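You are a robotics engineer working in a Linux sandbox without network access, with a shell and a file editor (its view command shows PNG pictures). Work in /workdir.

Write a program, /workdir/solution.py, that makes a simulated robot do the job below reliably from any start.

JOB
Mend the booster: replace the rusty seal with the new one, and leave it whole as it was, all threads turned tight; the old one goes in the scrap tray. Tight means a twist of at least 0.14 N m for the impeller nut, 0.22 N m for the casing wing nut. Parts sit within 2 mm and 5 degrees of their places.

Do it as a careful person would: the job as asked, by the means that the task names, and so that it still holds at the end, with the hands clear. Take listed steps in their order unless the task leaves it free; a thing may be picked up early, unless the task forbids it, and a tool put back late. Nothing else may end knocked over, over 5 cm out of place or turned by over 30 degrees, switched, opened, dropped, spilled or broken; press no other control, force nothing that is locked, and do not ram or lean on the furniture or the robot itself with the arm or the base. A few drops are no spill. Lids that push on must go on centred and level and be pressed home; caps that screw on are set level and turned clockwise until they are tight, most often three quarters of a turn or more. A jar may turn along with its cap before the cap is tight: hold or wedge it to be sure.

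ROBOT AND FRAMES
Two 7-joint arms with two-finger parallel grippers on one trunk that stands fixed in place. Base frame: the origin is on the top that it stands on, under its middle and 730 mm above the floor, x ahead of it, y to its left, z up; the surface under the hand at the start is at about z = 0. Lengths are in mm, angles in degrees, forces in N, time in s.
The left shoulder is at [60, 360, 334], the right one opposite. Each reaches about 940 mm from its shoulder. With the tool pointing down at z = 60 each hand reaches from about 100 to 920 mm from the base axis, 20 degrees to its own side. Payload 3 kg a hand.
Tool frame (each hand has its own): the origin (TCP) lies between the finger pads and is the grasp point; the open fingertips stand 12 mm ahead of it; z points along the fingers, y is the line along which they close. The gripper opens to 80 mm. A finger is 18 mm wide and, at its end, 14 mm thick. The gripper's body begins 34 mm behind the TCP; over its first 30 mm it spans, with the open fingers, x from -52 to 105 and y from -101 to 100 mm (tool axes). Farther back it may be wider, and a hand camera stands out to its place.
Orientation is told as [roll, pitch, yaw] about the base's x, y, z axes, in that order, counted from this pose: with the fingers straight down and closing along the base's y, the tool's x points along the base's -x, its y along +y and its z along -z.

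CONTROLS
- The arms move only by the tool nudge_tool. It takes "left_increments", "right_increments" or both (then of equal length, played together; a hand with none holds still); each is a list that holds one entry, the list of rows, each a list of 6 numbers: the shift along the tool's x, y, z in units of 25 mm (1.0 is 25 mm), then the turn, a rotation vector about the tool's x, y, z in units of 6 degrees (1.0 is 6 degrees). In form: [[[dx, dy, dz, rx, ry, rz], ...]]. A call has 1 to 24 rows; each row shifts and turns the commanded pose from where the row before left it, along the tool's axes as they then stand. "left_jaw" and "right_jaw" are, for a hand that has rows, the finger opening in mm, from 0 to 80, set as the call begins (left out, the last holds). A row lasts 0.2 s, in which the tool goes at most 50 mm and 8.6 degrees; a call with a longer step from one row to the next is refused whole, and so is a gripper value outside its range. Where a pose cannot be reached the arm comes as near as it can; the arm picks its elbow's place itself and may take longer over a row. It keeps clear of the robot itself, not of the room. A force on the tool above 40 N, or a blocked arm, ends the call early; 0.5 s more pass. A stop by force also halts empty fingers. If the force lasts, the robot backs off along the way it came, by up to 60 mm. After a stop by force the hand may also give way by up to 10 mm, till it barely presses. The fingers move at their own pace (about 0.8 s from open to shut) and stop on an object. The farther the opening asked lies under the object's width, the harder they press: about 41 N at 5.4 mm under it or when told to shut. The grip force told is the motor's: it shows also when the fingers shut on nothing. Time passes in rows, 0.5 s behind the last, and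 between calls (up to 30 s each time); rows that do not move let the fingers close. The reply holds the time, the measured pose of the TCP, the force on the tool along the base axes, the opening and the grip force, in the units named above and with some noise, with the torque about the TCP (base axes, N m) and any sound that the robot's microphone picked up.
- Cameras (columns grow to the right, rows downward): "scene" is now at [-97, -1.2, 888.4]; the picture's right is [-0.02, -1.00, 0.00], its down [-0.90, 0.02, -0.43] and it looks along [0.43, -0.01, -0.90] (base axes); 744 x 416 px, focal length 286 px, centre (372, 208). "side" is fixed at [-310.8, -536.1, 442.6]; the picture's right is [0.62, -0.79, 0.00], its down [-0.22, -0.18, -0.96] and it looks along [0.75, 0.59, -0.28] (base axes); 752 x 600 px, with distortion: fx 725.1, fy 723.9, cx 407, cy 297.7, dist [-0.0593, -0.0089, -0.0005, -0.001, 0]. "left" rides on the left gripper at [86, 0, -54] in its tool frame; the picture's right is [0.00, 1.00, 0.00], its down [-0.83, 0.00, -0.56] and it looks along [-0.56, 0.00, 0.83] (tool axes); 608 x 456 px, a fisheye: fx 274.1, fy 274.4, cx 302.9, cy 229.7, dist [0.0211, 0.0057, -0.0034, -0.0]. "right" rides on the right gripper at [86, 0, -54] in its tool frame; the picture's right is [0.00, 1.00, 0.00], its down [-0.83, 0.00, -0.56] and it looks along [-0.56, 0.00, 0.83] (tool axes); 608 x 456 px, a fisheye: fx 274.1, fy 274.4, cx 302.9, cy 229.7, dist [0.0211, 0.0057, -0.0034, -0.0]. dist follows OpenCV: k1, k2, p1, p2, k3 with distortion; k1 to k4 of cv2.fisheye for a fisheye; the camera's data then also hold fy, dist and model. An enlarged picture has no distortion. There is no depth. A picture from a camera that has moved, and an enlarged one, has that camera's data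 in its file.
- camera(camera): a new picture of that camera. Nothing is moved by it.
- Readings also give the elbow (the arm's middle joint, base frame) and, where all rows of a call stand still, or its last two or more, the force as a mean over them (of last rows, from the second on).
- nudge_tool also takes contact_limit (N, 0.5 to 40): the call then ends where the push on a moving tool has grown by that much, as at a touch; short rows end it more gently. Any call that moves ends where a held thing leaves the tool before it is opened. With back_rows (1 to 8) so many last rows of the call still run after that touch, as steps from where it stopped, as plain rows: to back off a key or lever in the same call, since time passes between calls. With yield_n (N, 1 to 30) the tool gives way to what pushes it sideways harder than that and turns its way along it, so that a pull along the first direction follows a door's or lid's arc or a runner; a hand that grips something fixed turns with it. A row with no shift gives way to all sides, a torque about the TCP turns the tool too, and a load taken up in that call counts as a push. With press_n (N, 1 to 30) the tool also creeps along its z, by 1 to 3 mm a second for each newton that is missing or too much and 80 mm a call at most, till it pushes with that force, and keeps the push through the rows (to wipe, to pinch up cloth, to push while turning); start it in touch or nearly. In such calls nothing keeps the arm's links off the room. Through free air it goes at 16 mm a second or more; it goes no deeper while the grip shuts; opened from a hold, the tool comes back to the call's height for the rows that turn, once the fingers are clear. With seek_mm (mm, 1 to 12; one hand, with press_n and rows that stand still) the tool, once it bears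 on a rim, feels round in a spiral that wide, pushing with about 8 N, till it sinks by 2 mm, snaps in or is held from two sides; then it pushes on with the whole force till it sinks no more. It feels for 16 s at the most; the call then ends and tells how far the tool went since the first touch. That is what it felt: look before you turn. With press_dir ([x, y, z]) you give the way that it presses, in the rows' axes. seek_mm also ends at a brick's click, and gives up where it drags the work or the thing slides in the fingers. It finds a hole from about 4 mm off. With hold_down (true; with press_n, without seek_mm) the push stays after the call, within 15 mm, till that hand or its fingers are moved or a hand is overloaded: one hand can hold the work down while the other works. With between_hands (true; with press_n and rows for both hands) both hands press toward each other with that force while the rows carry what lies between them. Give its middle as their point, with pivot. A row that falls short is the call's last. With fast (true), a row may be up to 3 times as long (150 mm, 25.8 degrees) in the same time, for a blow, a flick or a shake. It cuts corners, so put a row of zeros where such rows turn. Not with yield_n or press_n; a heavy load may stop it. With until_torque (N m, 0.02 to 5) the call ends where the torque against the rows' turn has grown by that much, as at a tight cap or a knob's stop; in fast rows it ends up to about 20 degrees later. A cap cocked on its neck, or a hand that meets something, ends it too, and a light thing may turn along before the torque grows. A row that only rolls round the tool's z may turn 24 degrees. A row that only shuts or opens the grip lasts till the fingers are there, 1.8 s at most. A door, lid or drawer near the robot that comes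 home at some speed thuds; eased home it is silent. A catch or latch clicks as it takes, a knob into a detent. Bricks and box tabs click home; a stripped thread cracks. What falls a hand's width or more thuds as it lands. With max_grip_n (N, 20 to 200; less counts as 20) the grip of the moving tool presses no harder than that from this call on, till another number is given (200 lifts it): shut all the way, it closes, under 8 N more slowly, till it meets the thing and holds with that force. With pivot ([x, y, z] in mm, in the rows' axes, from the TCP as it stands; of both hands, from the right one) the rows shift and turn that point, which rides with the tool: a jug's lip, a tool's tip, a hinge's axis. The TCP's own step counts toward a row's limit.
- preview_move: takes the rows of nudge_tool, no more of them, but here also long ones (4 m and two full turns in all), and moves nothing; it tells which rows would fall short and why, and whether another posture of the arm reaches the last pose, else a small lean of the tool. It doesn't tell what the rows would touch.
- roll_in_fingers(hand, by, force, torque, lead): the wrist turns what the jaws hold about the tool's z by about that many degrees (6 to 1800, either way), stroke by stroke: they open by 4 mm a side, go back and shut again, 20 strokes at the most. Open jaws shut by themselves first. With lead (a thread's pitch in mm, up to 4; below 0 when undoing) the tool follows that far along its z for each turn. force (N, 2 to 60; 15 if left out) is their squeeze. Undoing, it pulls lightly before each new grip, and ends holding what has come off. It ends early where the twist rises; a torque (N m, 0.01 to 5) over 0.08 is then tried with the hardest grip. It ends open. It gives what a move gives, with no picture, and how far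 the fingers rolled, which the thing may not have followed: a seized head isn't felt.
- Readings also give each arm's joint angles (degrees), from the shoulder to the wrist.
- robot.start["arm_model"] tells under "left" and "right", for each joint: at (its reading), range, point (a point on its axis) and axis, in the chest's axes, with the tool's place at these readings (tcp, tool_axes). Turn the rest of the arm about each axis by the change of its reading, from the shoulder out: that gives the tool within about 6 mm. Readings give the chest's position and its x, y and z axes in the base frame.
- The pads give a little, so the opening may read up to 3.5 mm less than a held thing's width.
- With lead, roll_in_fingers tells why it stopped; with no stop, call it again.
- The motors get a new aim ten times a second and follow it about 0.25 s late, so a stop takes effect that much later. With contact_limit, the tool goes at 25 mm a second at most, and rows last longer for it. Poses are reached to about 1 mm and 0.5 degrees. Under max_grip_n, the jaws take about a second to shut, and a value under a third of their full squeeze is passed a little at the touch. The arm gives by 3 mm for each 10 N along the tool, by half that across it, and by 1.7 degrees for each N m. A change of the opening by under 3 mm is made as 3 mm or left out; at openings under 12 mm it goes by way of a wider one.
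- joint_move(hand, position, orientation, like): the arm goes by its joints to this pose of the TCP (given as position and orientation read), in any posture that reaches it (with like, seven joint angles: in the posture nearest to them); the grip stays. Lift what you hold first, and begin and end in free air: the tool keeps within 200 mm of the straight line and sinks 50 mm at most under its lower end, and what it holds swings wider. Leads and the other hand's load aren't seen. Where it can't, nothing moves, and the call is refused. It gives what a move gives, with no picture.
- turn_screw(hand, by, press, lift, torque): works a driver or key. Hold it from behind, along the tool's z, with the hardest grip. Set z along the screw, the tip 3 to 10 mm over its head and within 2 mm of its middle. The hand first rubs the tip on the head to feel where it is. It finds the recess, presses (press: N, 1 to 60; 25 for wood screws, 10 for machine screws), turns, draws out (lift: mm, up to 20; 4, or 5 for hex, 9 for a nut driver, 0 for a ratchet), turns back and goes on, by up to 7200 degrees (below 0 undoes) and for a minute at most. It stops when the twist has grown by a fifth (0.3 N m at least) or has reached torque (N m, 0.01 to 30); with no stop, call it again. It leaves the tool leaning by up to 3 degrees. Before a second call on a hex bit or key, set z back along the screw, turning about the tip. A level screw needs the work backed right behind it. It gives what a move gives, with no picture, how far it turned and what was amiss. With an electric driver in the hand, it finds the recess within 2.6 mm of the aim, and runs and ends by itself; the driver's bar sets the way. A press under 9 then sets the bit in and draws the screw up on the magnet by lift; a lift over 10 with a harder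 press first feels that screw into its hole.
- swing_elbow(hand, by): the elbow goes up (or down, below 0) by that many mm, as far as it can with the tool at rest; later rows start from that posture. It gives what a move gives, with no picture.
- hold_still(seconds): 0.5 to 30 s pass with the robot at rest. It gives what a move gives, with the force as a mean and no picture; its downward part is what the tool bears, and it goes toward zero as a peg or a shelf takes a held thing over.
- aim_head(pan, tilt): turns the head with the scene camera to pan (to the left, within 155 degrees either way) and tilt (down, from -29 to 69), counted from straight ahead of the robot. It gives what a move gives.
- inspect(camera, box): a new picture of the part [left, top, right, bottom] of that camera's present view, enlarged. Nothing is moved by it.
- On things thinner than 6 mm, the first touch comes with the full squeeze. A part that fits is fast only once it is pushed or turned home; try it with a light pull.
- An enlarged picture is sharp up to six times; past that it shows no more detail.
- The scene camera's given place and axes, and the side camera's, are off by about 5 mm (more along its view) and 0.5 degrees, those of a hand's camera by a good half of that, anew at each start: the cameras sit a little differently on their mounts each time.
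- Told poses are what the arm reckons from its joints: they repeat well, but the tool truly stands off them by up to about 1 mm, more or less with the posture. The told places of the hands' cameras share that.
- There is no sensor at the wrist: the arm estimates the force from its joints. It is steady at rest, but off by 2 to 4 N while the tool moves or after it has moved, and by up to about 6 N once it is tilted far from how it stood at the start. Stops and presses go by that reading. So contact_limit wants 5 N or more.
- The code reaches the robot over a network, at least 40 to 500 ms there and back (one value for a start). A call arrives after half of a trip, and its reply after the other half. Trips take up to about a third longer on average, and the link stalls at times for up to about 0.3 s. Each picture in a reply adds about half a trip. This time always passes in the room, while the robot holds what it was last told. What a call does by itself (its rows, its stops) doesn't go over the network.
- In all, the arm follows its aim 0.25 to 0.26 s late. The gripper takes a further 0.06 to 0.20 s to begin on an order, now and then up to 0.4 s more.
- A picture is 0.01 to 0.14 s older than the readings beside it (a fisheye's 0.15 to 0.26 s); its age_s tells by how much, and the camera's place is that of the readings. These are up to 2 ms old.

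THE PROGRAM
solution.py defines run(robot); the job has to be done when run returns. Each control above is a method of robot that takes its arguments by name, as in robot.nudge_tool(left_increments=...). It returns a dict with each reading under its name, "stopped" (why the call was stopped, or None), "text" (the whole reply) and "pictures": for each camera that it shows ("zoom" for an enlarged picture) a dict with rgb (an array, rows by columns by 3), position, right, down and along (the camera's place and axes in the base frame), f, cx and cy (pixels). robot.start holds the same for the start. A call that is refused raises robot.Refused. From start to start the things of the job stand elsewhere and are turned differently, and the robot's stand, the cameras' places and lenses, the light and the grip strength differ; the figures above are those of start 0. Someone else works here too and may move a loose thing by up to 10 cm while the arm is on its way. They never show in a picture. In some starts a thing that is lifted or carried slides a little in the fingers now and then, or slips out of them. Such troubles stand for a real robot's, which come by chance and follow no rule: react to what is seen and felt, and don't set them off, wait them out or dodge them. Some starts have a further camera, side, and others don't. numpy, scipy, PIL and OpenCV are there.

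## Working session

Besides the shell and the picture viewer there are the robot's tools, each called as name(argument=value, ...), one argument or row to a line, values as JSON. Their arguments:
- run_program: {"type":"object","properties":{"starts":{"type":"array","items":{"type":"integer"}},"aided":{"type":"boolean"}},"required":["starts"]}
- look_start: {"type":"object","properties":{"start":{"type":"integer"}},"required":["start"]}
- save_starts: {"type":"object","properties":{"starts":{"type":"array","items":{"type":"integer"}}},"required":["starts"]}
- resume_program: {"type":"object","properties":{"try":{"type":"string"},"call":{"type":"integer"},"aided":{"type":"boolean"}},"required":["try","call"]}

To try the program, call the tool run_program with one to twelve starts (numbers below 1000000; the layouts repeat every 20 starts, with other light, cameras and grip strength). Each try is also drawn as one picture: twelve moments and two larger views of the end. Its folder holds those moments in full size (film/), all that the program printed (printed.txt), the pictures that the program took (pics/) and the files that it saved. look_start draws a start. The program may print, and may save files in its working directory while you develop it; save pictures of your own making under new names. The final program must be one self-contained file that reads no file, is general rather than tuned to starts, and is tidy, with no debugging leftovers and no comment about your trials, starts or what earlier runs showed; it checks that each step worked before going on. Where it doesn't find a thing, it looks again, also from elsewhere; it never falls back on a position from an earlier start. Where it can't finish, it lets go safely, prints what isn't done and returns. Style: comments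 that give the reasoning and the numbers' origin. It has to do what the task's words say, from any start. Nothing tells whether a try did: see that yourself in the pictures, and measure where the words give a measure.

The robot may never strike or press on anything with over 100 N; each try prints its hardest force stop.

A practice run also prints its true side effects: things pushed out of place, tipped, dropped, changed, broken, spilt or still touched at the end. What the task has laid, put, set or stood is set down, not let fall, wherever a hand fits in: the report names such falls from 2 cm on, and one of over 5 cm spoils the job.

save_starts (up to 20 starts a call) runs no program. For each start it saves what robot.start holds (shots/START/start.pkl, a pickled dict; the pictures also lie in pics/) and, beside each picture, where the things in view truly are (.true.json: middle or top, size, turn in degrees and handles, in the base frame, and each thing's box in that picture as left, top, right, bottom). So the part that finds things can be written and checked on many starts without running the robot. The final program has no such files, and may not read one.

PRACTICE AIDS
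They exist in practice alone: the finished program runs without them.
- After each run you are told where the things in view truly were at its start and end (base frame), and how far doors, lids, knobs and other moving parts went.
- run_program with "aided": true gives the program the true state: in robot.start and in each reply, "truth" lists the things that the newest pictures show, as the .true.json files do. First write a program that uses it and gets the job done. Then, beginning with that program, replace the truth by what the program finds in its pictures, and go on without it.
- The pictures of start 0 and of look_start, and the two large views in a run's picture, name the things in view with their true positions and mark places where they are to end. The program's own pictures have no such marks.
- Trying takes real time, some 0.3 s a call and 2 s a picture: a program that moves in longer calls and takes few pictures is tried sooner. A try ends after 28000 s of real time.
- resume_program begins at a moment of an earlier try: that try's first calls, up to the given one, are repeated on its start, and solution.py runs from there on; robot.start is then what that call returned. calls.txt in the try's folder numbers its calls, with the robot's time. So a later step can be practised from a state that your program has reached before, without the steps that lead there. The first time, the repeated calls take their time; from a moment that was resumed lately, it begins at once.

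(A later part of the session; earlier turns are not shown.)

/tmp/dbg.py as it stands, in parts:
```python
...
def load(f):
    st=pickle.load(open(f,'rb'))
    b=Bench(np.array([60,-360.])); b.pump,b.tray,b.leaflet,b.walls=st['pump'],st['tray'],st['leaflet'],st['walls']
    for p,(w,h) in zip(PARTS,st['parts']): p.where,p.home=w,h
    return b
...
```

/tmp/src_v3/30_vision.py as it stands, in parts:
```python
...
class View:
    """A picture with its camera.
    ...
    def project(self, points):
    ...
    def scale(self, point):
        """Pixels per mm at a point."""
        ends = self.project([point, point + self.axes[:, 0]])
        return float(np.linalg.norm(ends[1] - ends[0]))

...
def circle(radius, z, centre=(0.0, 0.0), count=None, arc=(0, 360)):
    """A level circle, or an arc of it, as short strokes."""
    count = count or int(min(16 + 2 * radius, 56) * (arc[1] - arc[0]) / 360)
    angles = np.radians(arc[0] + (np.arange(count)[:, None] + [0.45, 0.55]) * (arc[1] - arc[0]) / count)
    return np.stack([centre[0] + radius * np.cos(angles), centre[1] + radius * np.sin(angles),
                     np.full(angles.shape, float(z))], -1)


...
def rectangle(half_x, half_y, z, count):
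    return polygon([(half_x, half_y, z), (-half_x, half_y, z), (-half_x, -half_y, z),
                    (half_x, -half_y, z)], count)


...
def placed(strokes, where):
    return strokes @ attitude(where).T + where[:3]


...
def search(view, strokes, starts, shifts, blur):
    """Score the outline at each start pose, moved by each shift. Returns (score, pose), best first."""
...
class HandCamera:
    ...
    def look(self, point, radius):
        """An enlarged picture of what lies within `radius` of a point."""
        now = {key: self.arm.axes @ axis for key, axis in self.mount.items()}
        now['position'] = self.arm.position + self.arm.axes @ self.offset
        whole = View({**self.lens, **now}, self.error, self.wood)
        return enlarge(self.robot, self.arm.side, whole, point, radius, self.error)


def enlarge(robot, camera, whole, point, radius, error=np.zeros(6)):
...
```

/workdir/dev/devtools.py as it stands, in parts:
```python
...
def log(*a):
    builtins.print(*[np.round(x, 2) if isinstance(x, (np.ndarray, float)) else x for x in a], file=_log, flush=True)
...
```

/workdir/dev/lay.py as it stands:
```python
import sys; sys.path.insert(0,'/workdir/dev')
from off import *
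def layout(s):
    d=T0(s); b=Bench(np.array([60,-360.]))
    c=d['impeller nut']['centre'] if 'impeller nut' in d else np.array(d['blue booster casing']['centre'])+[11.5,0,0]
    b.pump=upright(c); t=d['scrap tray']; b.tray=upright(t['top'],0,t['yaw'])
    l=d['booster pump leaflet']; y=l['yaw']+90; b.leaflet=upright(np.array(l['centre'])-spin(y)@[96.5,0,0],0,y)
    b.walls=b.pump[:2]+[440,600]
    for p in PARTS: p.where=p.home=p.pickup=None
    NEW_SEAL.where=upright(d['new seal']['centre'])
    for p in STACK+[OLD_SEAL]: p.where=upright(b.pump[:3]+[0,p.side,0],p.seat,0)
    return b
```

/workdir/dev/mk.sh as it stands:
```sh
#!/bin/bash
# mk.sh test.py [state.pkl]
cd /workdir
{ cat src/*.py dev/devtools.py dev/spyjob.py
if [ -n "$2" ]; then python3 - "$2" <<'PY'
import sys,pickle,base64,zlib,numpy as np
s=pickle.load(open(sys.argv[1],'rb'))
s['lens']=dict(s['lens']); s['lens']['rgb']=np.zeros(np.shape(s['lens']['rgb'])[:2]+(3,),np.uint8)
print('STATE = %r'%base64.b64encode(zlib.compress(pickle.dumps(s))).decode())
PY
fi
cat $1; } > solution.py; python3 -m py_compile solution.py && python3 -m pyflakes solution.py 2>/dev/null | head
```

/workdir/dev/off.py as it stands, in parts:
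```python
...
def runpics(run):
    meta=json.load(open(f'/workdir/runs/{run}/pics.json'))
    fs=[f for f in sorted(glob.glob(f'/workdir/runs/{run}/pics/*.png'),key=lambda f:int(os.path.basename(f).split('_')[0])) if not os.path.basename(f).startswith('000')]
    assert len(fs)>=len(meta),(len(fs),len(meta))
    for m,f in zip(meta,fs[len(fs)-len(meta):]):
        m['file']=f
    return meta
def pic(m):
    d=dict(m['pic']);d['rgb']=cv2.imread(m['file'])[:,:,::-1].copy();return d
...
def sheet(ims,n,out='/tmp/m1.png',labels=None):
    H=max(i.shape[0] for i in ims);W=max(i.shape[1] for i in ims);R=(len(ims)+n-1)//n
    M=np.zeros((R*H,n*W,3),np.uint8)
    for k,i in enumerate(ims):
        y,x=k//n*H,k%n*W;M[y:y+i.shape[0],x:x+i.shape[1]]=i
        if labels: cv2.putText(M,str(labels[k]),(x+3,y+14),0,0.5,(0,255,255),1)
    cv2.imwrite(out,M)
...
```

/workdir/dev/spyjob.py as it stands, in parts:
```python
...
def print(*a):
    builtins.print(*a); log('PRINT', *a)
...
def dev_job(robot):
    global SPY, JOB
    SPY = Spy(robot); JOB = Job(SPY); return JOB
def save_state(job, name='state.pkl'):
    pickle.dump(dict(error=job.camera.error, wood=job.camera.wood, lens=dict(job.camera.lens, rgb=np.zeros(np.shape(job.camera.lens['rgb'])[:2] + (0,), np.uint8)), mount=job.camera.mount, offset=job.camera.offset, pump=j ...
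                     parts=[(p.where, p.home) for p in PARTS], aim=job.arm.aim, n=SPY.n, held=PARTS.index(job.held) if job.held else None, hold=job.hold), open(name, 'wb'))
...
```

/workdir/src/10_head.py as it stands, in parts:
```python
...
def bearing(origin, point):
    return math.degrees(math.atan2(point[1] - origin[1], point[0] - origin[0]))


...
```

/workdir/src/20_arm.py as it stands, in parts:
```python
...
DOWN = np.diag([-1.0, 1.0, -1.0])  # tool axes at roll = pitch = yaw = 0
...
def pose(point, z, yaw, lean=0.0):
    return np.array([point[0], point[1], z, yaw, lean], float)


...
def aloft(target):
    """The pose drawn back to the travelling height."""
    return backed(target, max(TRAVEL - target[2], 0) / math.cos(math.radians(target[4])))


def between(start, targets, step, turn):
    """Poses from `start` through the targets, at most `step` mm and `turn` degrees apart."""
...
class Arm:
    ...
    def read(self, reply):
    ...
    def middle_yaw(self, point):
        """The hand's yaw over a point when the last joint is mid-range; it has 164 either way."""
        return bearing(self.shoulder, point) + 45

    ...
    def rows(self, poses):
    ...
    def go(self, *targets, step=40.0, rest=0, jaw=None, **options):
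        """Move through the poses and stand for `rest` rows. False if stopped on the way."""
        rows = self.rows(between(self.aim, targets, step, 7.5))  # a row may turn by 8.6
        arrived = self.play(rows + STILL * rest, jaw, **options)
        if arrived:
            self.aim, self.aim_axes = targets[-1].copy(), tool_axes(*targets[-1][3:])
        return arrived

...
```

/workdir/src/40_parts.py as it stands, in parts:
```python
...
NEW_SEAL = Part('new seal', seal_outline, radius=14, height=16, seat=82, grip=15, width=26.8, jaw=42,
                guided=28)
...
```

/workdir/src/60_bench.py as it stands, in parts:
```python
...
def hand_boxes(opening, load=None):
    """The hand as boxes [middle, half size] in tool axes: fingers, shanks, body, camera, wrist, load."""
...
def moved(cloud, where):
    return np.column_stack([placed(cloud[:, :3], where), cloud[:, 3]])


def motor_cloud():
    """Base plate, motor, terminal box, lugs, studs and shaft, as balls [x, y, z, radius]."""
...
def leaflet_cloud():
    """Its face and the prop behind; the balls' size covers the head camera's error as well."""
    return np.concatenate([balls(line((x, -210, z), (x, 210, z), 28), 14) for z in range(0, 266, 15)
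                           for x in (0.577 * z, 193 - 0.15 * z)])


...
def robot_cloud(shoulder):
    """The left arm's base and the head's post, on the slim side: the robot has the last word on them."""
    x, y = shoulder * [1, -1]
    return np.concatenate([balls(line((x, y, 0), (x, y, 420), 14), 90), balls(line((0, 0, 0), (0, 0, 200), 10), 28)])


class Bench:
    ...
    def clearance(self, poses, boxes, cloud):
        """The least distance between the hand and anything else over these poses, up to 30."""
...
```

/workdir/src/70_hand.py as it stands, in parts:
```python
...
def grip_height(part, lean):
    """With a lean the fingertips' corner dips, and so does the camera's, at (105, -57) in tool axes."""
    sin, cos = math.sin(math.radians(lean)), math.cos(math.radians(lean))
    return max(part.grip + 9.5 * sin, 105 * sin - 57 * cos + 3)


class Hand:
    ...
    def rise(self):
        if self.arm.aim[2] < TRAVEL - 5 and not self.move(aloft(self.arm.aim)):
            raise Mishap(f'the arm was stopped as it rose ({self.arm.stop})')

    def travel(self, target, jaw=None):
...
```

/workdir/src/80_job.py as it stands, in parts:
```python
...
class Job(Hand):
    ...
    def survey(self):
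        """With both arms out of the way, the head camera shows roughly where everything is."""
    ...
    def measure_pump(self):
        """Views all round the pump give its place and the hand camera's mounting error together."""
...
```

```bash
cd /workdir; cat > /tmp/dbg2.py <<'E'
import sys; sys.path.insert(0,'/workdir/dev')
from lay import *
for s in map(int,sys.argv[1:]):
    b=layout(s); part=NEW_SEAL; print('layout',s,part.where[:2],b.pump[:2],'mid',bearing(b.shoulder,part.where)+45)
    cl={'pump':moved(motor_cloud(),b.pump),'robot':robot_cloud(b.shoulder),'leaf':moved(leaflet_cloud(),b.leaflet)}
    print('yaw      ',' '.join('%3d'%y for y in range(-60,300,10)))
    for lean in (-24,-12,0,12,24,35):
        for k,c in cl.items():
            v=[b.clearance([pose(part.where,grip_height(part,abs(lean)) if lean>=0 else 15+9.5*math.sin(math.radians(-lean)),y,lean)],hand_boxes(part.jaw),c) for y in range(-60,300,10)]
            if min(v)<10: print('%3d %5s'%(lean,k),' '.join('%3.0f'%x if x>-6 else '  .' for x in v))
E
python3 /tmp/dbg2.py 4 5 7 12 19
```

```text
layout 4 [143. 265.] [304.5  40. ] mid 127.43538271581689
yaw       -60 -50 -40 -30 -20 -10   0  10  20  30  40  50  60  70  80  90 100 110 120 130 140 150 160 170 180 190 200 210 220 230 240 250 260 270 280 290
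-24 robot   .   .   .   .   .   .   .   .   .   .   .   .   .   .   .   .   .   .   .   .   .   .   .   .   .   .   .   .   .   .   .   .   .   .   .   .
-12 robot   .   .   .   .   .   .   .   .   .   .   .   .   .   .   .   .   .   .   .   .   .   .   .   .   .   .   .   .   .   .   .   .   .   .   .   .
  0 robot   .   .   .   .   .   .   .   .   .   .   .   .   .   .   .   .   .   .   .   .   .   .   .   .   .   .   .   .   .   .   .   .   .   .   .   .
 12 robot   .   .   .   .   .   .   .   .   .   .   .   .   .   .   .   .   .   .   .   .   .   .   .   .   .   .   .   .   .   .   .   .   .   .   .   .
 24 robot   .   .   .   .   .   .   .   .   .   .   .   .   .   .   .   .   .  -6   0   3   1  -4   .   .   .   .   .   .   .   .   .   .   .   .   .   .
 35  pump  30  30  30  30  30  30  30  30  30  30  30  30  30  30  30  30  30  22   6   .   .   .   .  -2  13  30  30  30  30  30  30  30  30  30  30  30
 35 robot   .   .   .   .   .   .   .   .   .   .   .   .   .   .   .   .  -5   5  11  13  12   6  -3   .   .   .   .   .   .   .   .   .   .   .   .   .
layout 5 [183. 200.] [254.5  90. ] mid 122.61210103696965
yaw       -60 -50 -40 -30 -20 -10   0  10  20  30  40  50  60  70  80  90 100 110 120 130 140 150 160 170 180 190 200 210 220 230 240 250 260 270 280 290
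-24  pump   .   .  -5   .   .   .   .   .   .   .   .   .   .   .   .   5  15  13  13   3   3   3   5   9  -5   .   .   .   .   .   .   .   .   .   .   .
-24 robot  30  30  29  30  30  30  17   8   5   9  11   6  -4   .   .   .   .   .   .   .   .   .   .   .   .   .   0   .   .   .   .   .  -0  12  26  30
-12  pump  -4  -4  -4  -4   .   .   .   .   .   .   .   .   .   .   .  -3  -3   .   .   .   .   .  -4  -1   .   .   .   .   .   .   .   .   .   .   .  -5
-12 robot  15  16  16  20  29  22  10   3   3   9  11   6  -4   .   .   .   .  -1   7   8   4  -5   .  -5   .   .   1   9  11   6   3   6  15  29  24  17
  0  pump  15  20  22  18   6   .   .   .   .   .   .   .   .   .   .   .  -6   .   .   .   .   .  -4   .   .   .   .   .   .   .   .   .   .   .  -2   7
  0 robot   6   7   6  12  23  13   2  -2   2   9  11   6  -1  -1   7  20  30  30  30  30  30  30  28  13   2  -2   2   9  11   6  -1  -1   7  20  17   8
 12  pump  24  27  30  24  14  -1   .   .   .   .   .   .   .   .   .   .   .   .   .   .   .   .   .   .   .   .   .   .   .   .   .   .   .  -3   9  18
 12 robot   .   .   .  -5   .  -5   .   .   1   9  11   6   3   6  15  29  30  30  30  30  30  30  30  22  10   3   3   9  11   6  -4   .   .   .   .  -5
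 24  pump  30  30  28  23  18   9  -5   .   .   .   .   .   .   .   .   .   .   .   .   .   .   .   .   .   .   .   .   .   .   .   .   .   .   5  17  23
 24 robot   .   .   .   .   .   .   .   .   0   .   .   .   .   .  -0  12  26  30  30  30  30  30  30  30  17   8   5   9  11   6  -4   .   .   .   .   .
 35  pump  30  30  28  23  19  15   3   .   .   .   .   .   .   .   .   .   .   .   .   .   .   .   .   .   .   .   .   .   .   .   .   .   4  17  26  30
 35 robot   .   .   .   .   .   .   .   .   .   .   .   .   .   .   .   3  24  30  30  30  30  30  30  30  26  15   9   9  11   6  -4   .   .   .   .   .
layout 7 [116. 212.] [205.  90.] mid 129.40844224424282
yaw       -60 -50 -40 -30 -20 -10   0  10  20  30  40  50  60  70  80  90 100 110 120 130 140 150 160 170 180 190 200 210 220 230 240 250 260 270 280 290
-24  pump  -4  -4  -4  -4  -4   .   .   .   .   .   .  -4  -4   .   1  17  28  28  28  23  24  24  24  29  13   1  -1  -2   .  -4   .   .   .   .   .  -4
-24 robot   .   .  -6  -1   .   .   .   .   .   .   .   .   .   .   .   .   .   .   .   .   .   .   .   .   .   .   .   .   .   .   .   .   .   .   .   .
-12  pump   8  14  17  17  12  -3   .   .   .   .   .  -4  -6   .   .   9  18  10   8   5   2   2   4  19   3  -4  -3   .   .  -4   .   .   .   .   0  -1
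-12 robot   .   .   .   .   .   .   .   .   .   .   .   .   .   .   .   .   .   .   .   .   .   .   .   .   .   .   .   .   .   .   .   .   .   .   .   .
  0  pump  23  23  23  23  23  11  -3   .  -5   .   .  -4   .   .   .  -1  12   1  -2  -2   .   .   1  11  -3   .  -5   .   .  -4   .   .   .  -1  14  23
  0 robot   .   .   .   .   .   .   .   .   .   .   .   .   .   .   .  -4   3   6   4  -3   .   .   .   .   .   .   .   .   .   .   .   .   .   .   .   .
 12  pump  27  30  30  30  30  19   3  -4  -3   .   .  -4   .   .   .   .   0   .   .   .   .   .   1  -3   .   .   .   .   .  -4  -6   .   .   9  20  23
 12 robot   .   .   .   .   .   .   .   .   .   .   .   .   .   .  -2   1   5  10  17  16   5   .   .   .   .   .   .   .   .   .   .   .   .   .   .   .
 24  pump  30  30  30  30  30  29  13   1  -1  -2   .  -4   .   .   .   .   .   .   .   .   .   .  -4   .   .   .   .   .   .  -4  -4   .   1  17  28  30
 24 robot   .   .   .   .   .   .   .   .   .   .   .   .   .   .   .   .   .   .   5  20  14  -1   .   .   .   .   .   .   .   .   .   .   .   .   .   .
 35  pump  30  30  30  30  30  30  23   9   2   2  -2  -4   .   .   .   .   .   .   .   .   .   .   .   .   .   .   .   .   .  -4  -4  -2  12  28  30  30
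 35 robot   .   .   .   .   .   .   .   .   .   .   .   .   .   .   .   .   .   .   8  27  25   9   .   .   .   .   .   .   .   .   .   .   .   .   .   .
layout 12 [105. 128.] [255.5  90. ] mid 129.73147720107386
yaw       -60 -50 -40 -30 -20 -10   0  10  20  30  40  50  60  70  80  90 100 110 120 130 140 150 160 170 180 190 200 210 220 230 240 250 260 270 280 290
-24  pump   .  -4   2   8   3  -1  -2   0  -1   .   .   .   2   6   7   3   4  14  28  30  30  30  30  30  30  30  30  30  16   6   3   6   7   3   .   .
-24 robot   .   .   1   9  16  22  28  30  30  30  20  13  10  -4   .   0   5   2   .   .  -1   .   .   .   .   .   .   .   .   .   .   .   .   .   .   .
-12  pump  -2  13  25  29  27  25  25  25  15  -1   .   .   2   6   7   3  -1   4  18  30  21  13  12  13  13  19  30  21   7  -1   2   6   7   3   .   .
-12 robot   .   .   .   .   .   .   .  -3  -0   2   3   3   3   2   0  -2  -5   .   .   .   .   .   .   .   .   .   .   .   .   .   .   .   .   .   .   .
  0  pump  10  27  30  30  30  30  30  30  29  13  -1  -4   2   6   7   3  -5  -1  10  27  16   5   3   3   4  13  28  13  -1  -4   2   6   7   3  -5  -1
  0 robot   .   .   .   .   .   .   .   .   .   .   .   .   .   .   .   .   .   .   .   .   .   .   .   .   .   .   .   .   .   .   .   .   .   .   .   .
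 12  pump  18  30  30  30  30  30  30  30  30  21   7  -1   2   6   7   3   .   .  -2  13   9   .   .   .   .   5  15  -1   .   .   2   6   7   3  -1   4
 12 robot   .   .   .   .   .   .   .   .   .   .   .   .   .   .   .   .   .   .   .   .   .   .   .   .   .  -3  -0   2   3   3   3   2   0  -2  -5   .
 24  pump  28  30  30  30  30  30  30  30  30  30  16   6   3   6   7   3   .   .   .  -4  -1   .   .   .   .  -2  -1   .   .   .   2   6   7   3   4  14
 24 robot   .   .  -1   .   .   .   .   .   .   .   .   .   .   .   .   .   .   .   .   .   1   9  16  22  28  30  30  30  20  13  10  -4   .   0   5   2
 35  pump  30  30  30  30  30  30  30  30  30  30  25  12   5   6   7   3   .   .   .   .   .   .   .   .   .   .   .   .   .   .   .   3   7   6  11  23
 35 robot   .   .  -2  -3   .   .   .   .   .   .   .   .   .   .   .   .   .  -1   9  19  29  30  30  30  30  30  30  30  17   6   4   .   .   .   .   .
layout 19 [406. 152.] [305.5  40. ] mid 100.94990987254869
yaw       -60 -50 -40 -30 -20 -10   0  10  20  30  40  50  60  70  80  90 100 110 120 130 140 150 160 170 180 190 200 210 220 230 240 250 260 270 280 290
-24  pump   .   .   .  -5  -4  -1   4  17  27  28  27  28  27  29  24   7  -4   0  -2  -2   .   .   .   .   .   .   .  -4  -4  -4  -4   .   .   .   .   .
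-24  leaf   .   .   .   .   .   .   .   .   .   .   .   .   .   .   .   .   .   .   .  -2   5  16  19  19  18  18  14   4  -2   .   .   .   .   .   .   .
-12  pump   .   .   .  -5   .   .   .   3   6   7   7   8   8  11  11  -1  -4  -3  -5  -4   .   .   .   .   .   .  -0  12  15  14   5   7   .   .   .   .
-12  leaf   .   .   .   .  -4   6   4   .   .   .   .   .   .   .   .   .   .   .   .   .  -6   1  -2  -2  -1  -0   2   .   .   .   .   .   .   .   .   .
  0  pump  -5   .   .  -6   .   .   .   .  -4  -3  -2  -2   .   .  -5   .  -4   .  -5   .   .  -6   .   .   .   .   9  12  12  12  12  12   6   .  -4   .
  0  leaf   .   .   .   .   3  16  14  -0   .   .   .   .   .   .   .   .   .   .   .   .   .   .   .   .   .   .   .   .   .   .   .   .   .   .   .   .
 12  pump  -5  -4   .   .   .   .   .   .   .   .   .   .   .   .   .   .   .   .   .   .   .  -5   .   .   .   3  18  23  24  25  25  25  16  -1  -4  -3
 12  leaf   .   .  -6   5  16  29  26  12   2   .   .   .   .   .   .   .   .   .   .   .   .   .   .   .   .   .   .   .   .   .   .   .   .   .   .   .
 24  pump  -2  -2   .   .   .   .   .   .   .   .   .   .   .   .   .   .   .   .   .   .   .  -5  -4  -1   4  17  30  30  30  30  30  30  24   7  -4   0
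 24  leaf   .  -2   5  16  29  30  30  26  14   4  -2   .   .   .   .   .   .   .   .   .   .   .   .   .   .   .   .   .   .   .   .   .   .   .   .   .
 35  pump   1  -5   .   .   .   .   .   .   .   .   .   .   .   .   .   .   .   .   .   .   .  -5  -1   7  16  29  30  30  30  30  30  30  30  19   3   0
 35  leaf   1   8  17  27  30  30  30  30  25  14   6  -2   .   .   .   .   .   .   .   .   .   .   .   .   .   .   .   .   .   .   .   .   .   .   .  -5
```

```bash
cd /workdir; cat > /tmp/ov.py <<'E'
import sys; sys.path.insert(0,'/workdir/dev')
from lay import *
import pickle
run='028_start236'
st=pickle.load(open(f'/workdir/runs/{run}/state_install_new_seal.pkl','rb'))
ms=runpics(run); pump=st['pump']; ims=[];lab=[]
for m in ms:
    if m['cam']!='right': continue
    v=View(pic(m),st['error'])
    pts=v.project(pump[:3]+np.array([[x,y,z] for x in(-70,80) for y in(-70,70) for z in(0,90)]))
    H,W=v.rgb.shape[:2]
    ins=((pts>0)&(pts<[W,H])).all(1).mean()
    if ins>=0.5: lab.append((m['n'],ins,np.round(v.place-pump[:3]).tolist(),round(v.scale(pump[:3]),1)))
for l in lab: print(l)
E
python3 /tmp/ov.py; ls shots/*/pics/000_side.png | head -20
```

```text
(6, np.float64(1.0), [3.0, -72.0, 315.0], 0.9)
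(7, np.float64(1.0), [3.0, -72.0, 315.0], 1.6)
(9, np.float64(1.0), [0.0, -85.0, 233.0], 1.3)
(11, np.float64(1.0), [-84.0, 4.0, 233.0], 1.3)
(14, np.float64(1.0), [89.0, 1.0, 232.0], 1.3)
(16, np.float64(1.0), [1.0, -30.0, 245.0], 1.1)
(18, np.float64(1.0), [-44.0, -100.0, 269.0], 1.6)
(20, np.float64(1.0), [46.0, -100.0, 270.0], 1.6)
(24, np.float64(1.0), [-37.0, -234.0, 269.0], 0.8)
(89, np.float64(0.5), [-1.0, -145.0, 232.0], 2.9)
(142, np.float64(1.0), [-87.0, 2.0, 237.0], 1.0)
(216, np.float64(0.5), [-1.0, -86.0, 213.0], 2.9)
(266, np.float64(1.0), [-33.0, -227.0, 268.0], 0.8)
(278, np.float64(1.0), [-33.0, -226.0, 268.0], 0.8)
(369, np.float64(0.5), [-2.0, -87.0, 211.0], 2.7)
(377, np.float64(0.5), [-2.0, -87.0, 214.0], 2.9)
(472, np.float64(0.75), [277.0, -411.0, 268.0], 0.6)
(521, np.float64(0.625), [312.0, -423.0, 269.0], 0.5)
(534, np.float64(1.0), [-87.0, 1.0, 259.0], 1.0)
(541, np.float64(1.0), [-87.0, 2.0, 235.0], 1.0)
(636, np.float64(0.5), [-1.0, -145.0, 232.0], 2.9)
(711, np.float64(0.5), [-2.0, -145.0, 233.0], 2.9)
(725, np.float64(0.5), [-1.0, -145.0, 233.0], 2.9)
shots/0/pics/000_side.png
shots/1/pics/000_side.png
shots/10/pics/000_side.png
shots/11/pics/000_side.png
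shots/12/pics/000_side.png
shots/13/pics/000_side.png
shots/14/pics/000_side.png
shots/15/pics/000_side.png
shots/16/pics/000_side.png
shots/17/pics/000_side.png
shots/18/pics/000_side.png
shots/19/pics/000_side.png
shots/2/pics/000_side.png
shots/3/pics/000_side.png
shots/4/pics/000_side.png
shots/5/pics/000_side.png
shots/6/pics/000_side.png
shots/7/pics/000_side.png
shots/8/pics/000_side.png
shots/9/pics/000_side.png
```

```bash
cd /workdir; python3 - <<'E' > dev/t31.py
import sys; sys.path.insert(0,'/workdir/dev')
from lay import *
import pickle,base64,zlib
L=[]
for s in range(20):
    b=layout(s); L.append((b.pump.tolist(),b.leaflet.tolist(),b.tray.tolist(),NEW_SEAL.where.tolist()))
print('LAY =',json.loads(json.dumps(L)))
print('''
import re
def run(robot):
    job=dev_job(robot); job.survey(); job.measure_pump(); arm=job.arm; b=job.bench
    save_state(job)
    for d,z,yaw in (((20,-150),70,90),((110,-120),130,120),((125,0),190,180)):
        job.travel(pose(b.pump[:2]+d,z,yaw)); job.camera.look(b.pump[:3]+[20,0,50],110)
    job.rise(); arm.go(pose((330,0),300,90),rest=1)
    out=[]
    for s in (4,5,7,12,15,18,10):
        pump,leaf,tray,seal=map(np.array,LAY[s])
        cloud=np.concatenate([moved(motor_cloud(),pump),moved(leaflet_cloud(),leaf)])
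        mid=arm.middle_yaw(seal)
        for lean in (-24,-12,0,12,24,35):
            for yaw in range(-40,300,10):
                if abs(yaw-mid)>163: continue
                t=pose(seal,grip_height(NEW_SEAL,lean) if lean>=0 else 15-9.5*math.sin(math.radians(lean)),yaw,lean)
                if b.clearance([t],hand_boxes(42),cloud)<0: continue
                a=aloft(t); m=pose((330,0),215,yaw)
                poses=between(arm.aim,[m],400,45)+between(m,[a],60,20)
                poses+=[a+(t-a)*(i+1)/8 for i in range(8)]
                txt=robot.preview_move(right_increments=[arm.rows(poses)])['text']
                k=re.search(r'\\(row (\\d+): ([^;]*); short by ([\\d.]+)',txt)
                out.append((s,lean,yaw,None if not k else (int(k.group(1))-len(poses),k.group(2),float(k.group(3)))))
    json.dump(out,open('map.json','w'))
''')
E
dev/mk.sh dev/t31.py
```

```text
(no output)
```

run_program(
  starts=[2],
)

```text
start 2: the program ran to its end; ended at 316 s after 984 calls; force stops 0; side effects: none; picture: runs/030_start2/film.png
truly, at the start (base frame, mm): new seal middle [169.0, 206.0, 8.0], turned 99.0 degrees; blue booster casing middle [293.0, 40.0, 116.0], turned -90.0 degrees; impeller nut middle [305.0, 40.0, 125.0], turned -90.0 degrees; casing wing nut middle [305.0, 98.0, 137.0], turned -90.0 degrees; casing wing nut middle [305.0, -18.0, 137.0], turned -90.0 degrees; scrap tray top [285.0, -160.0, 4.0], turned -90.0 degrees; booster pump leaflet middle [586.0, -82.0, 133.0], turned -85.0 degrees; scrap tray middle [285.0, -160.0, 13.0], turned -90.0 degrees
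truly, at the end (base frame, mm): new seal middle [169.0, 206.0, 8.0], turned 99.0 degrees; blue booster casing middle [293.0, 40.0, 116.0], turned -90.0 degrees; impeller nut middle [305.0, 40.0, 125.0], turned -90.0 degrees; casing wing nut middle [305.0, 98.0, 137.0], turned -90.0 degrees; casing wing nut middle [305.0, -18.0, 137.0], turned -90.0 degrees; scrap tray top [285.0, -160.0, 4.0], turned -90.0 degrees; scrap tray middle [285.0, -160.0, 13.0], turned -90.0 degrees; booster pump leaflet middle [586.0, -82.0, 133.0], turned -85.0 degrees
```

```bash
cd /workdir; cat > /tmp/map3.py <<'E'
import sys; sys.path.insert(0,'/workdir/dev')
from lay import *
import pickle
o=json.load(open('/workdir/runs/030_start2/map.json'))
for s in (4,5,7,12,15,18,10):
    print('layout',s); print('   ',' '.join('%3d'%y for y in range(-40,300,10)))
    for lean in (-24,-12,0,12,24,35):
        d={r[2]:r[3] for r in o if r[0]==s and r[1]==lean}
        print('%3d'%lean,' '.join('  _' if y not in d else ' OK' if d[y] is None else '%s%2d'%(d[y][1].split()[-2][0],min(-d[y][0],99)) for y in range(-40,300,10)))
st=pickle.load(open('/workdir/runs/030_start2/state.pkl','rb'))
ms=runpics('030_start2')[-3:]; ims=[]
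for m in ms:
    v=View(pic(m),st['error']); im=v.rgb.astype(np.uint8)[:,:,::-1].copy(); k=640/im.shape[0]
    im=cv2.resize(im,None,fx=k,fy=k,interpolation=cv2.INTER_CUBIC)
    S=np.concatenate([rectangle(14,24,z,12)+[58,0,0] for z in (25,65)]+[rectangle(60,60,10,30)])
    for p in v.project(placed(S,st['pump']).mean(1))*k: cv2.circle(im,(int(p[0]),int(p[1])),1,(0,255,0),-1)
    ims.append(im)
sheet(ims,3)
E
python3 /tmp/map3.py
```

```text
layout 4
    -40 -30 -20 -10   0  10  20  30  40  50  60  70  80  90 100 110 120 130 140 150 160 170 180 190 200 210 220 230 240 250 260 270 280 290
-24   _ r 1 r 1 r 1 r 2 r 3 r 4 r 5 o 5 o 7 o 8 o 9 o10 o10 o10 o10 o10 o10 o10 o10 o10 o10 o10 o10 o10 o 9 o 9 o 9 o 7 r 3 r 2 r 1 t 8 t 8
-12   _ o 8 o 8 o 8 o 8 o 8 o 8 o 8 o 8 o 8 o 9 o 9 o 9 o 9 o 9 o 9 o 9 o 9 o 9 o 9 o 9 o 9 o 9 o 9 o 9 o 9 o 9 o 9 o 9 o 9 o 8 o 8 t10 t10
  0   _ o 9 o 9 o 8 o 8 o 8 o 8 o 9 o 9 o 9 o 9 o 9 o 9 o 9 o 8 o 8 o 8 o 8 o 8 o 8 o 8 o 8 o 8 o 8 o 9 o 9 o 9 o 9 o 9 o 9 o 9 o 9 t11 t11
 12   _ o 9 o 9 o 9 o 9 o 9 o 9 o 9 o 9 o 9 o 9 o 8 o 8 o 8 r 3 r 3 r 3 r 3 r 3 r 3 r 3 r 3 r 4 r 5 r 5 o 6 o 8 o 8 o 9 o 9 o 9 o 9 t12 t12
 24   _ o10 o10 o10 o10 o10 o10 o10 o 9 o 8 r 4 r 3 r 2 r 1 r 1 r 1 r 0 r 0 r 0 r 1 r 1 r 1 o 2 o 3 o 4 r 5 o 5 o 7 o 8 o 9 o10 o11 t13 t13
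 35   _ o11 o11 o11 o11 o11 o10 r 9 r 8 r 8 r 3 r 2 r 1 r 1 r 0  OK  OK   _   _   _   _   _ r 1 r 2 r 2 i 8 i 8 i 9 i 9 i 9 o10 o12 t14 t14
layout 5
    -40 -30 -20 -10   0  10  20  30  40  50  60  70  80  90 100 110 120 130 140 150 160 170 180 190 200 210 220 230 240 250 260 270 280 290
-24   _   _   _   _   _   _   _   _   _   _   _   _   _ o 9 o 9 o 9 o 9 o 9 o 9 o 9 o 9 o 9   _   _   _   _   _   _   _   _   _   _   _   _
-12   _   _   _   _   _   _   _   _   _   _   _   _   _   _   _   _   _   _   _   _   _   _   _   _   _   _   _   _   _   _   _   _   _   _
  0 r 3 r 2  OK   _   _   _   _   _   _   _   _   _   _   _   _   _   _   _   _   _   _   _   _   _   _   _   _   _   _   _   _   _   _   _
 12 o 8 o 8 o 8   _   _   _   _   _   _   _   _   _   _   _   _   _   _   _   _   _   _   _   _   _   _   _   _   _   _   _   _   _ t10   _
 24 o 9 o 9 o 9 o 9   _   _   _   _   _   _   _   _   _   _   _   _   _   _   _   _   _   _   _   _   _   _   _   _   _   _   _ o 9 t12   _
 35 o10 o10 o10 o 9 o 9   _   _   _   _   _   _   _   _   _   _   _   _   _   _   _   _   _   _   _   _   _   _   _   _   _ i 8 o 9 t13   _
layout 7
    -40 -30 -20 -10   0  10  20  30  40  50  60  70  80  90 100 110 120 130 140 150 160 170 180 190 200 210 220 230 240 250 260 270 280 290
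-24   _   _   _   _   _   _   _   _   _   _   _   _ o10 o10 o10 o10 o10 o10 o10 o10 o10 o10 o10 o 9   _   _   _   _   _   _   _   _   _   _
-12   _ o 8 o 8   _   _   _   _   _   _   _   _   _   _ o 9 o 9 o 9 o 9 o 9 o 9 o 9 o 9 o 9 o 9   _   _   _   _   _   _   _   _   _ o 8   _
  0   _ o 8 o 8 o 8   _   _   _   _   _   _   _   _   _   _ o 8 o 8   _   _   _   _ o 8 o 8   _   _   _   _   _   _   _   _   _   _ t10 t10
 12   _ o 9 o 9 o 9 o 9   _   _   _   _   _   _   _   _   _  OK   _   _   _   _   _ r 1   _   _   _   _   _   _   _   _   _   _ o 9 t11 t11
 24   _ o10 o10 o10 o10 o10   _   _   _   _   _   _   _   _   _   _   _   _   _   _   _   _   _   _   _   _   _   _   _   _ o 9 o10 t12 t12
 35   _ o11 o11 o11 o10 r10 r10 r 9   _   _   _   _   _   _   _   _   _   _   _   _   _   _   _   _   _   _   _   _   _   _ o10 o11 t13 t13
layout 12
    -40 -30 -20 -10   0  10  20  30  40  50  60  70  80  90 100 110 120 130 140 150 160 170 180 190 200 210 220 230 240 250 260 270 280 290
-24   _  OK  OK   _   _  OK   _   _   _   _ o 8 o 9 o 9 o 9 o 9 o 9 o 9 o 9 o 9 o 9 r 9 r 9 r 9 r 9 r 8 r 8 r 8  OK r 8 r 8  OK t 2   _   _
-12   _  OK  OK  OK  OK  OK  OK   _   _   _ o 8 o 8 o 8 o 8   _ o 8 o 8 o 8 o 8 o 8 o 8 r 8 r 8 r 8 r 8 r 7 r 6   _ r 5 r 5 r 5 r 5   _   _
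  0   _  OK  OK  OK  OK o 8 o 8 o 8   _   _  OK  OK  OK  OK   _   _  OK  OK  OK  OK  OK  OK  OK  OK  OK  OK   _   _  OK  OK  OK  OK   _   _
 12   _ r 8 t 8 r 8 o 8 r 8 r 8 r 7 r 6   _ r 6 r 5 r 5 r 5   _   _   _  OK  OK   _   _   _   _  OK  OK   _   _   _ o 8 o 8 o 8 o 8   _ t10
 24   _ r 9 r 9 r 9 r 9 r 9 r 8 r 9 r 9 r 8 r 3 r 0  OK t 2   _   _   _   _   _   _   _   _   _   _   _   _   _   _ o 8 o 8 o 9 o 9 o 9 t11
 35   _ r10 r10 r11 r10 r 9 r10 r 9 r 9 r 8 r 8 r 8 r 8  OK   _   _   _   _   _   _   _   _   _   _   _   _   _   _   _ o 9 o 9 o10 t12 t12
layout 15
    -40 -30 -20 -10   0  10  20  30  40  50  60  70  80  90 100 110 120 130 140 150 160 170 180 190 200 210 220 230 240 250 260 270 280 290
-24   _ r 0  OK  OK  OK  OK  OK  OK  OK  OK o 8 o 8 o 8 o 8 o 9 o 9 o 8 r 9 r 9 r 9 r 9 r 9 r 8 r 9 r 9 r 8 r 8 r 9 r 8 r 8 r 8 r 8 r 8 t 4
-12   _ r 1  OK  OK  OK  OK r 0 r 0 r 0 r 0 r 0  OK  OK  OK r 0 r 1 r 8 r 8 r 8 r 8 r 8 r 8 r 6 r 4 r 1  OK  OK r 1  OK r 8 r 8 r 8 r 6 r 5
  0   _ r 7 r 5 r 5 r 5 r 5 r 6 r 6 r 5 r 5 r 5 r 5 r 5 r 5 r 5 r 5 r 5 r 5 r 5 r 5 r 5 r 5 r 5 r 5 r 5 r 5 r 5 r 5 r 5 r 5 r 5 r 5 r 5 r 5
 12   _ r 9 r 8 r 8 r 8 r 8 r 8 r 8 r 8 r 3 r 1 r 0 r 8 r 8 r 6 r 5 r 4 r 2 r 1 r 1  OK  OK  OK  OK  OK  OK  OK  OK  OK  OK r 2 r 5 r 6 r 8
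 24   _ r10 r10 r 9 r 9 r10 r 9 r 8 r 8 r 8 r 8 r 8 r 8 r 6 r 5 r 3 r 2 r 1 r 1 r 0  OK  OK  OK  OK  OK  OK  OK  OK o 8 o 8 o 8 o 8 o 9 o 9
 35   _ r11 r11 r10 r10 r10 r10 r 9 r 9 r 9 t 9 t10 t 9 t 9 t 9 t 8 r 1 r 1 r 1 r 0  OK  OK   _   _  OK  OK  OK  OK o 8 o 8 o 9 o 9 o 9 t11
layout 18
    -40 -30 -20 -10   0  10  20  30  40  50  60  70  80  90 100 110 120 130 140 150 160 170 180 190 200 210 220 230 240 250 260 270 280 290
-24   _  OK   _  OK  OK  OK   _   _   _  OK  OK o 8 o 8 o 8 o 8 o 8 o 8 r 8 r 9 r 9 r 9 r 8 r 8 r 8 r 8 r 8 r 8 r 8 r 8 r 8 r 8 r 8   _   _
-12   _  OK  OK  OK  OK  OK r 0   _ r 0  OK  OK  OK  OK  OK  OK r 1 r 8 r 8 r 8 r 8 r 7 r 6 r 5  OK  OK  OK  OK  OK  OK  OK  OK r 3   _ r 2
  0   _ r 2  OK  OK  OK r 1 r 3 r 3 r 1 r 0  OK  OK  OK  OK r 1 r 2 r 2 r 1 r 1  OK  OK  OK  OK  OK  OK  OK  OK  OK  OK  OK  OK r 4 r 4 r 4
 12   _ r 8 r 8 r 8 r 5 r 8 r 8 r 8 r 4 r 1 r 0  OK  OK r 4   _ r 2 r 1 r 1  OK   _   _   _  OK  OK  OK   _  OK  OK  OK  OK  OK r 3 r 5 r 6
 24   _ r10 r10 r 9 r 8 r 9 r 9 r 8 r 8 r 8 r 8 r 8 r 6 r 5   _   _ r 1 r 0   _   _   _   _   _  OK   _   _   _  OK  OK o 8 o 8 o 8 o 8 o 8
 35   _ r11 r11 r10 r10 r10 r 9 r 9 r 9 r 9 t 9 t 9 t 9 t 9   _   _   _   _   _   _   _   _   _   _   _   _   _   _   _ o 8 o 9 o 9 o 9 t11
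layout 10
    -40 -30 -20 -10   0  10  20  30  40  50  60  70  80  90 100 110 120 130 140 150 160 170 180 190 200 210 220 230 240 250 260 270 280 290
-24   _  OK  OK  OK  OK   _   _   _  OK  OK o 8 o 8 o 8 o 8 o 9 o 9 o 9 o 9 o 9 o 9 r 9 r 9 r 9 r 8 r 8 r 8 r 8  OK  OK  OK  OK t 0 t 0 t 0
-12   _  OK  OK  OK  OK  OK  OK  OK  OK o 8 o 8 o 8  OK o 7 o 8 o 8 o 8 o 8 o 8 o 8 o 8 r 8 r 8 r 8 r 7 r 6  OK  OK  OK  OK  OK r 5 t 5 t 5
  0   _  OK  OK  OK  OK  OK  OK  OK  OK  OK  OK  OK  OK  OK  OK  OK  OK  OK  OK  OK  OK  OK  OK  OK  OK  OK  OK  OK  OK  OK  OK  OK  OK t 7
 12   _ r 8 t 8 r 8 o 8 r 8 r 6 r 6  OK  OK  OK  OK  OK  OK  OK  OK  OK  OK  OK  OK  OK  OK  OK  OK  OK  OK  OK  OK o 8 o 8 o 8 o 8 o 8 t 9
 24   _ r 9 r 9 r 9 r 9 r 8 r 8 r 9 r 8 r 5 r 0  OK  OK t 0  OK  OK   _   _   _   _  OK  OK  OK   _   _   _  OK  OK o 8 o 8 o 9 o 9 t11 t11
 35   _ r10 r10 r10 r10 r 9 r 9 r 9 r 8 r 8 r 8 r 8  OK   _  OK   _   _   _   _   _   _   _   _   _   _   _   _  OK r 4 o 8 o 9 o10 t12 t12
```

View /tmp/m1.png

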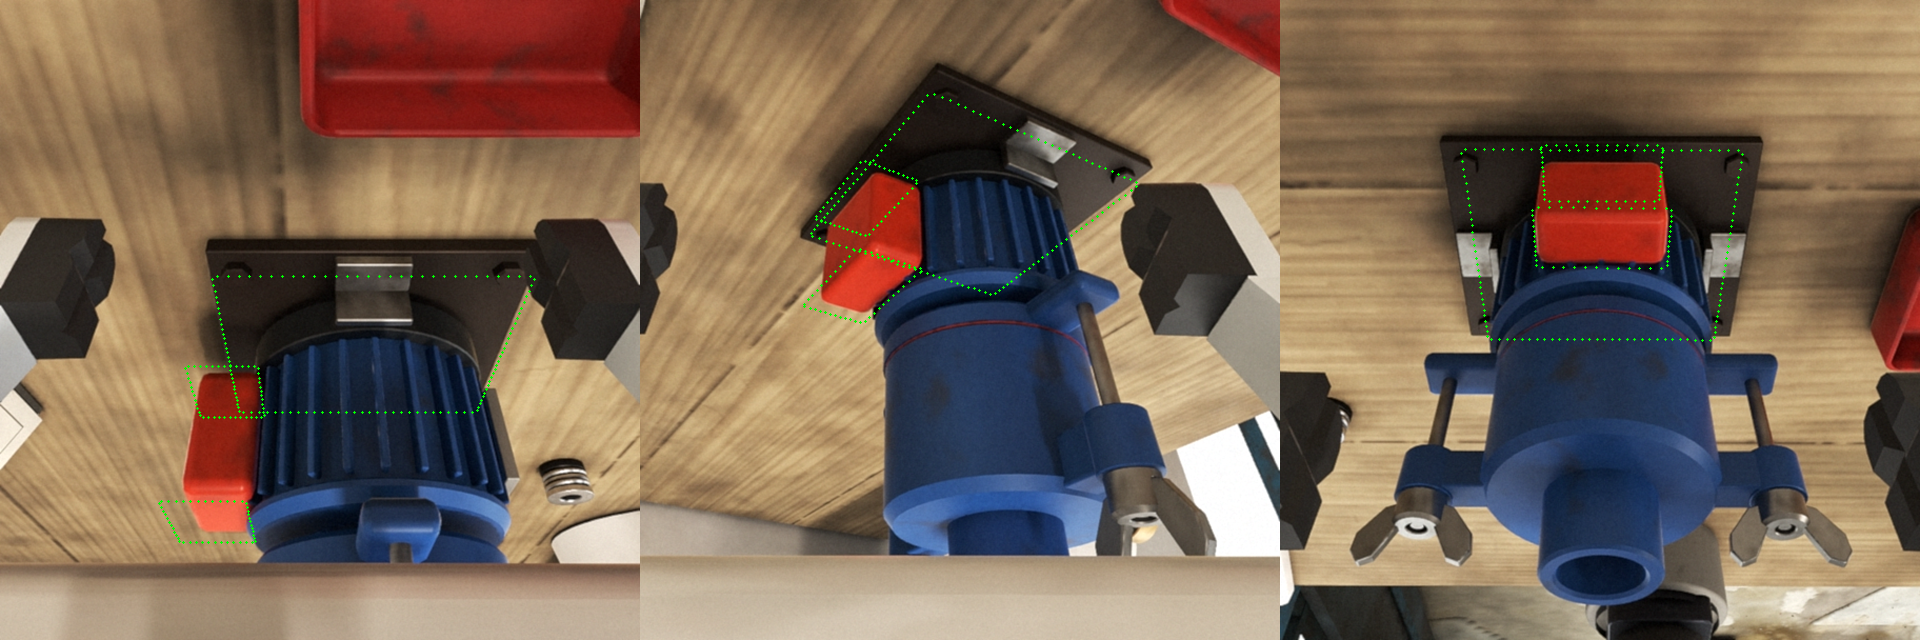

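```bash
cd /workdir; cat > dev/t32.py <<'E'
def run(robot):
    job=dev_job(robot); job.survey(); arm=job.arm; R=job.robot
    R.aim_head(pan=0,tilt=45)
    cam=np.array(R.camera(camera='scene')['pictures']['scene']['position'])
    def shot():
        head=View(R.camera(camera='scene')['pictures']['scene'])
        enlarge(R,'scene',head,arm.position-arm.axes[:,2]*50,140)
    p=np.array([330,-60,520.])
    z=(cam-p)/np.linalg.norm(cam-p)
    for zz,xx in ((z,[0,0,1]),(z,[0,1,0]),(z,[0,-1,0]),(z,[0,0,-1]),(np.array([0,1.,0]),np.cross(z,[0,1,0])),(np.array([0,1.,0]),z),(np.array([0,1.,0]),-z)):
        xx=np.array(xx,float); xx-=zz*(zz@xx); xx/=np.linalg.norm(xx)
        axes=np.column_stack([xx,np.cross(zz,xx),zz])
        try:
            arm.read(R.joint_move(hand='right',position=p.tolist(),orientation=Rotation.from_matrix(axes@DOWN).as_euler('xyz',degrees=True).tolist()))
            shot()
        except robot.Refused as e: log('refused',str(e)[:200])
E
dev/mk.sh dev/t32.py
```

```text
(no output)
```

run_program(
  starts=[2],
)

```text
start 2: the program ran to its end; ended at 27 s after 19 calls; force stops 0; side effects: none; picture: runs/031_start2/film.png
truly, at the start (base frame, mm): new seal middle [169.0, 206.0, 8.0], turned 99.0 degrees; blue booster casing middle [293.0, 40.0, 116.0], turned -90.0 degrees; impeller nut middle [305.0, 40.0, 125.0], turned -90.0 degrees; casing wing nut middle [305.0, 98.0, 137.0], turned -90.0 degrees; casing wing nut middle [305.0, -18.0, 137.0], turned -90.0 degrees; scrap tray top [285.0, -160.0, 4.0], turned -90.0 degrees; booster pump leaflet middle [586.0, -82.0, 133.0], turned -85.0 degrees; scrap tray middle [285.0, -160.0, 13.0], turned -90.0 degrees
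truly, at the end (base frame, mm): new seal middle [169.0, 206.0, 8.0], turned 99.0 degrees; blue booster casing middle [293.0, 40.0, 116.0], turned -90.0 degrees; casing wing nut middle [305.0, 98.0, 137.0], turned -90.0 degrees; casing wing nut middle [305.0, -18.0, 137.0], turned -90.0 degrees; scrap tray top [285.0, -160.0, 4.0], turned -90.0 degrees
```

```bash
cd /workdir; grep -e refused -e joint runs/031_start2/log.txt | cut -c1-200; cat > /tmp/ov2.py <<'E'
import sys; sys.path.insert(0,'/workdir/dev')
from lay import *
ms=[m for m in runpics('031_start2') if m['box']]; ims=[]
for m in ms:
    v=View(pic(m)); im=v.rgb.astype(np.uint8)[:,:,::-1].copy(); k=620/im.shape[0]
    im=cv2.resize(im,None,fx=k,fy=k,interpolation=cv2.INTER_CUBIC)
    r=m['read']; axes=Rotation.from_euler('xyz',r['right_orientation'],degrees=True).as_matrix()@DOWN
    for (mid,half),col in zip(hand_boxes(80)[1:4],((255,0,0),(0,255,0),(0,0,255))):
        S=np.concatenate([rectangle(half[0],half[1],z,16)+mid for z in (half[2],-half[2])])
        for p in v.project(S.mean(1)@axes.T+r['right_position'])*k: cv2.circle(im,(int(p[0]),int(p[1])),1,col,-1)
    ims.append(im)
sheet(ims,3)
E
python3 /tmp/ov2.py
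```

```text
refused it found no way there; nothing moved
refused it found no way there; nothing moved
refused it found no way there; nothing moved
refused it found no way there; nothing moved
  #11 t16 joint r 0 hand=right position=[330.0, -60.0, 520.0] orientation=[90.0, -45.89550947160669, 0.0] [330.0, -60.0, 520.0] [90.2, -45.9, -0.2] F [-2.2, 4.7, 1.4] Mz -0.34 op 80.0 g 0.0 q [72, -58
  #14 t20 joint r 0 hand=right position=[330.0, -60.0, 520.0] orientation=[90.0, 44.104490528393335, 0.0] [330.1, -60.2, 520.1] [90.3, 44.1, 0.2] F [-3.4, 4.1, 2.7] Mz -0.61 op 80.0 g 0.0 q [52, -51, 
  #17 t26 joint r 0 hand=right position=[330.0, -60.0, 520.0] orientation=[-90.0, -44.10449052839333, -180.0] [329.8, -60.4, 520.4] [-90.1, -44.2, 179.9] F [-2.9, 4.8, 3.6] Mz -0.47 op 80.0 g 0.1 q [4Traceback (most recent call last):
  File "/tmp/ov2.py", line 7, in <module>
    r=m['read']; axes=Rotation.from_euler('xyz',r['right_orientation'],degrees=True).as_matrix()@DOWN
                                                ~^^^^^^^^^^^^^^^^^^^^^
KeyError: 'right_orientation'
```

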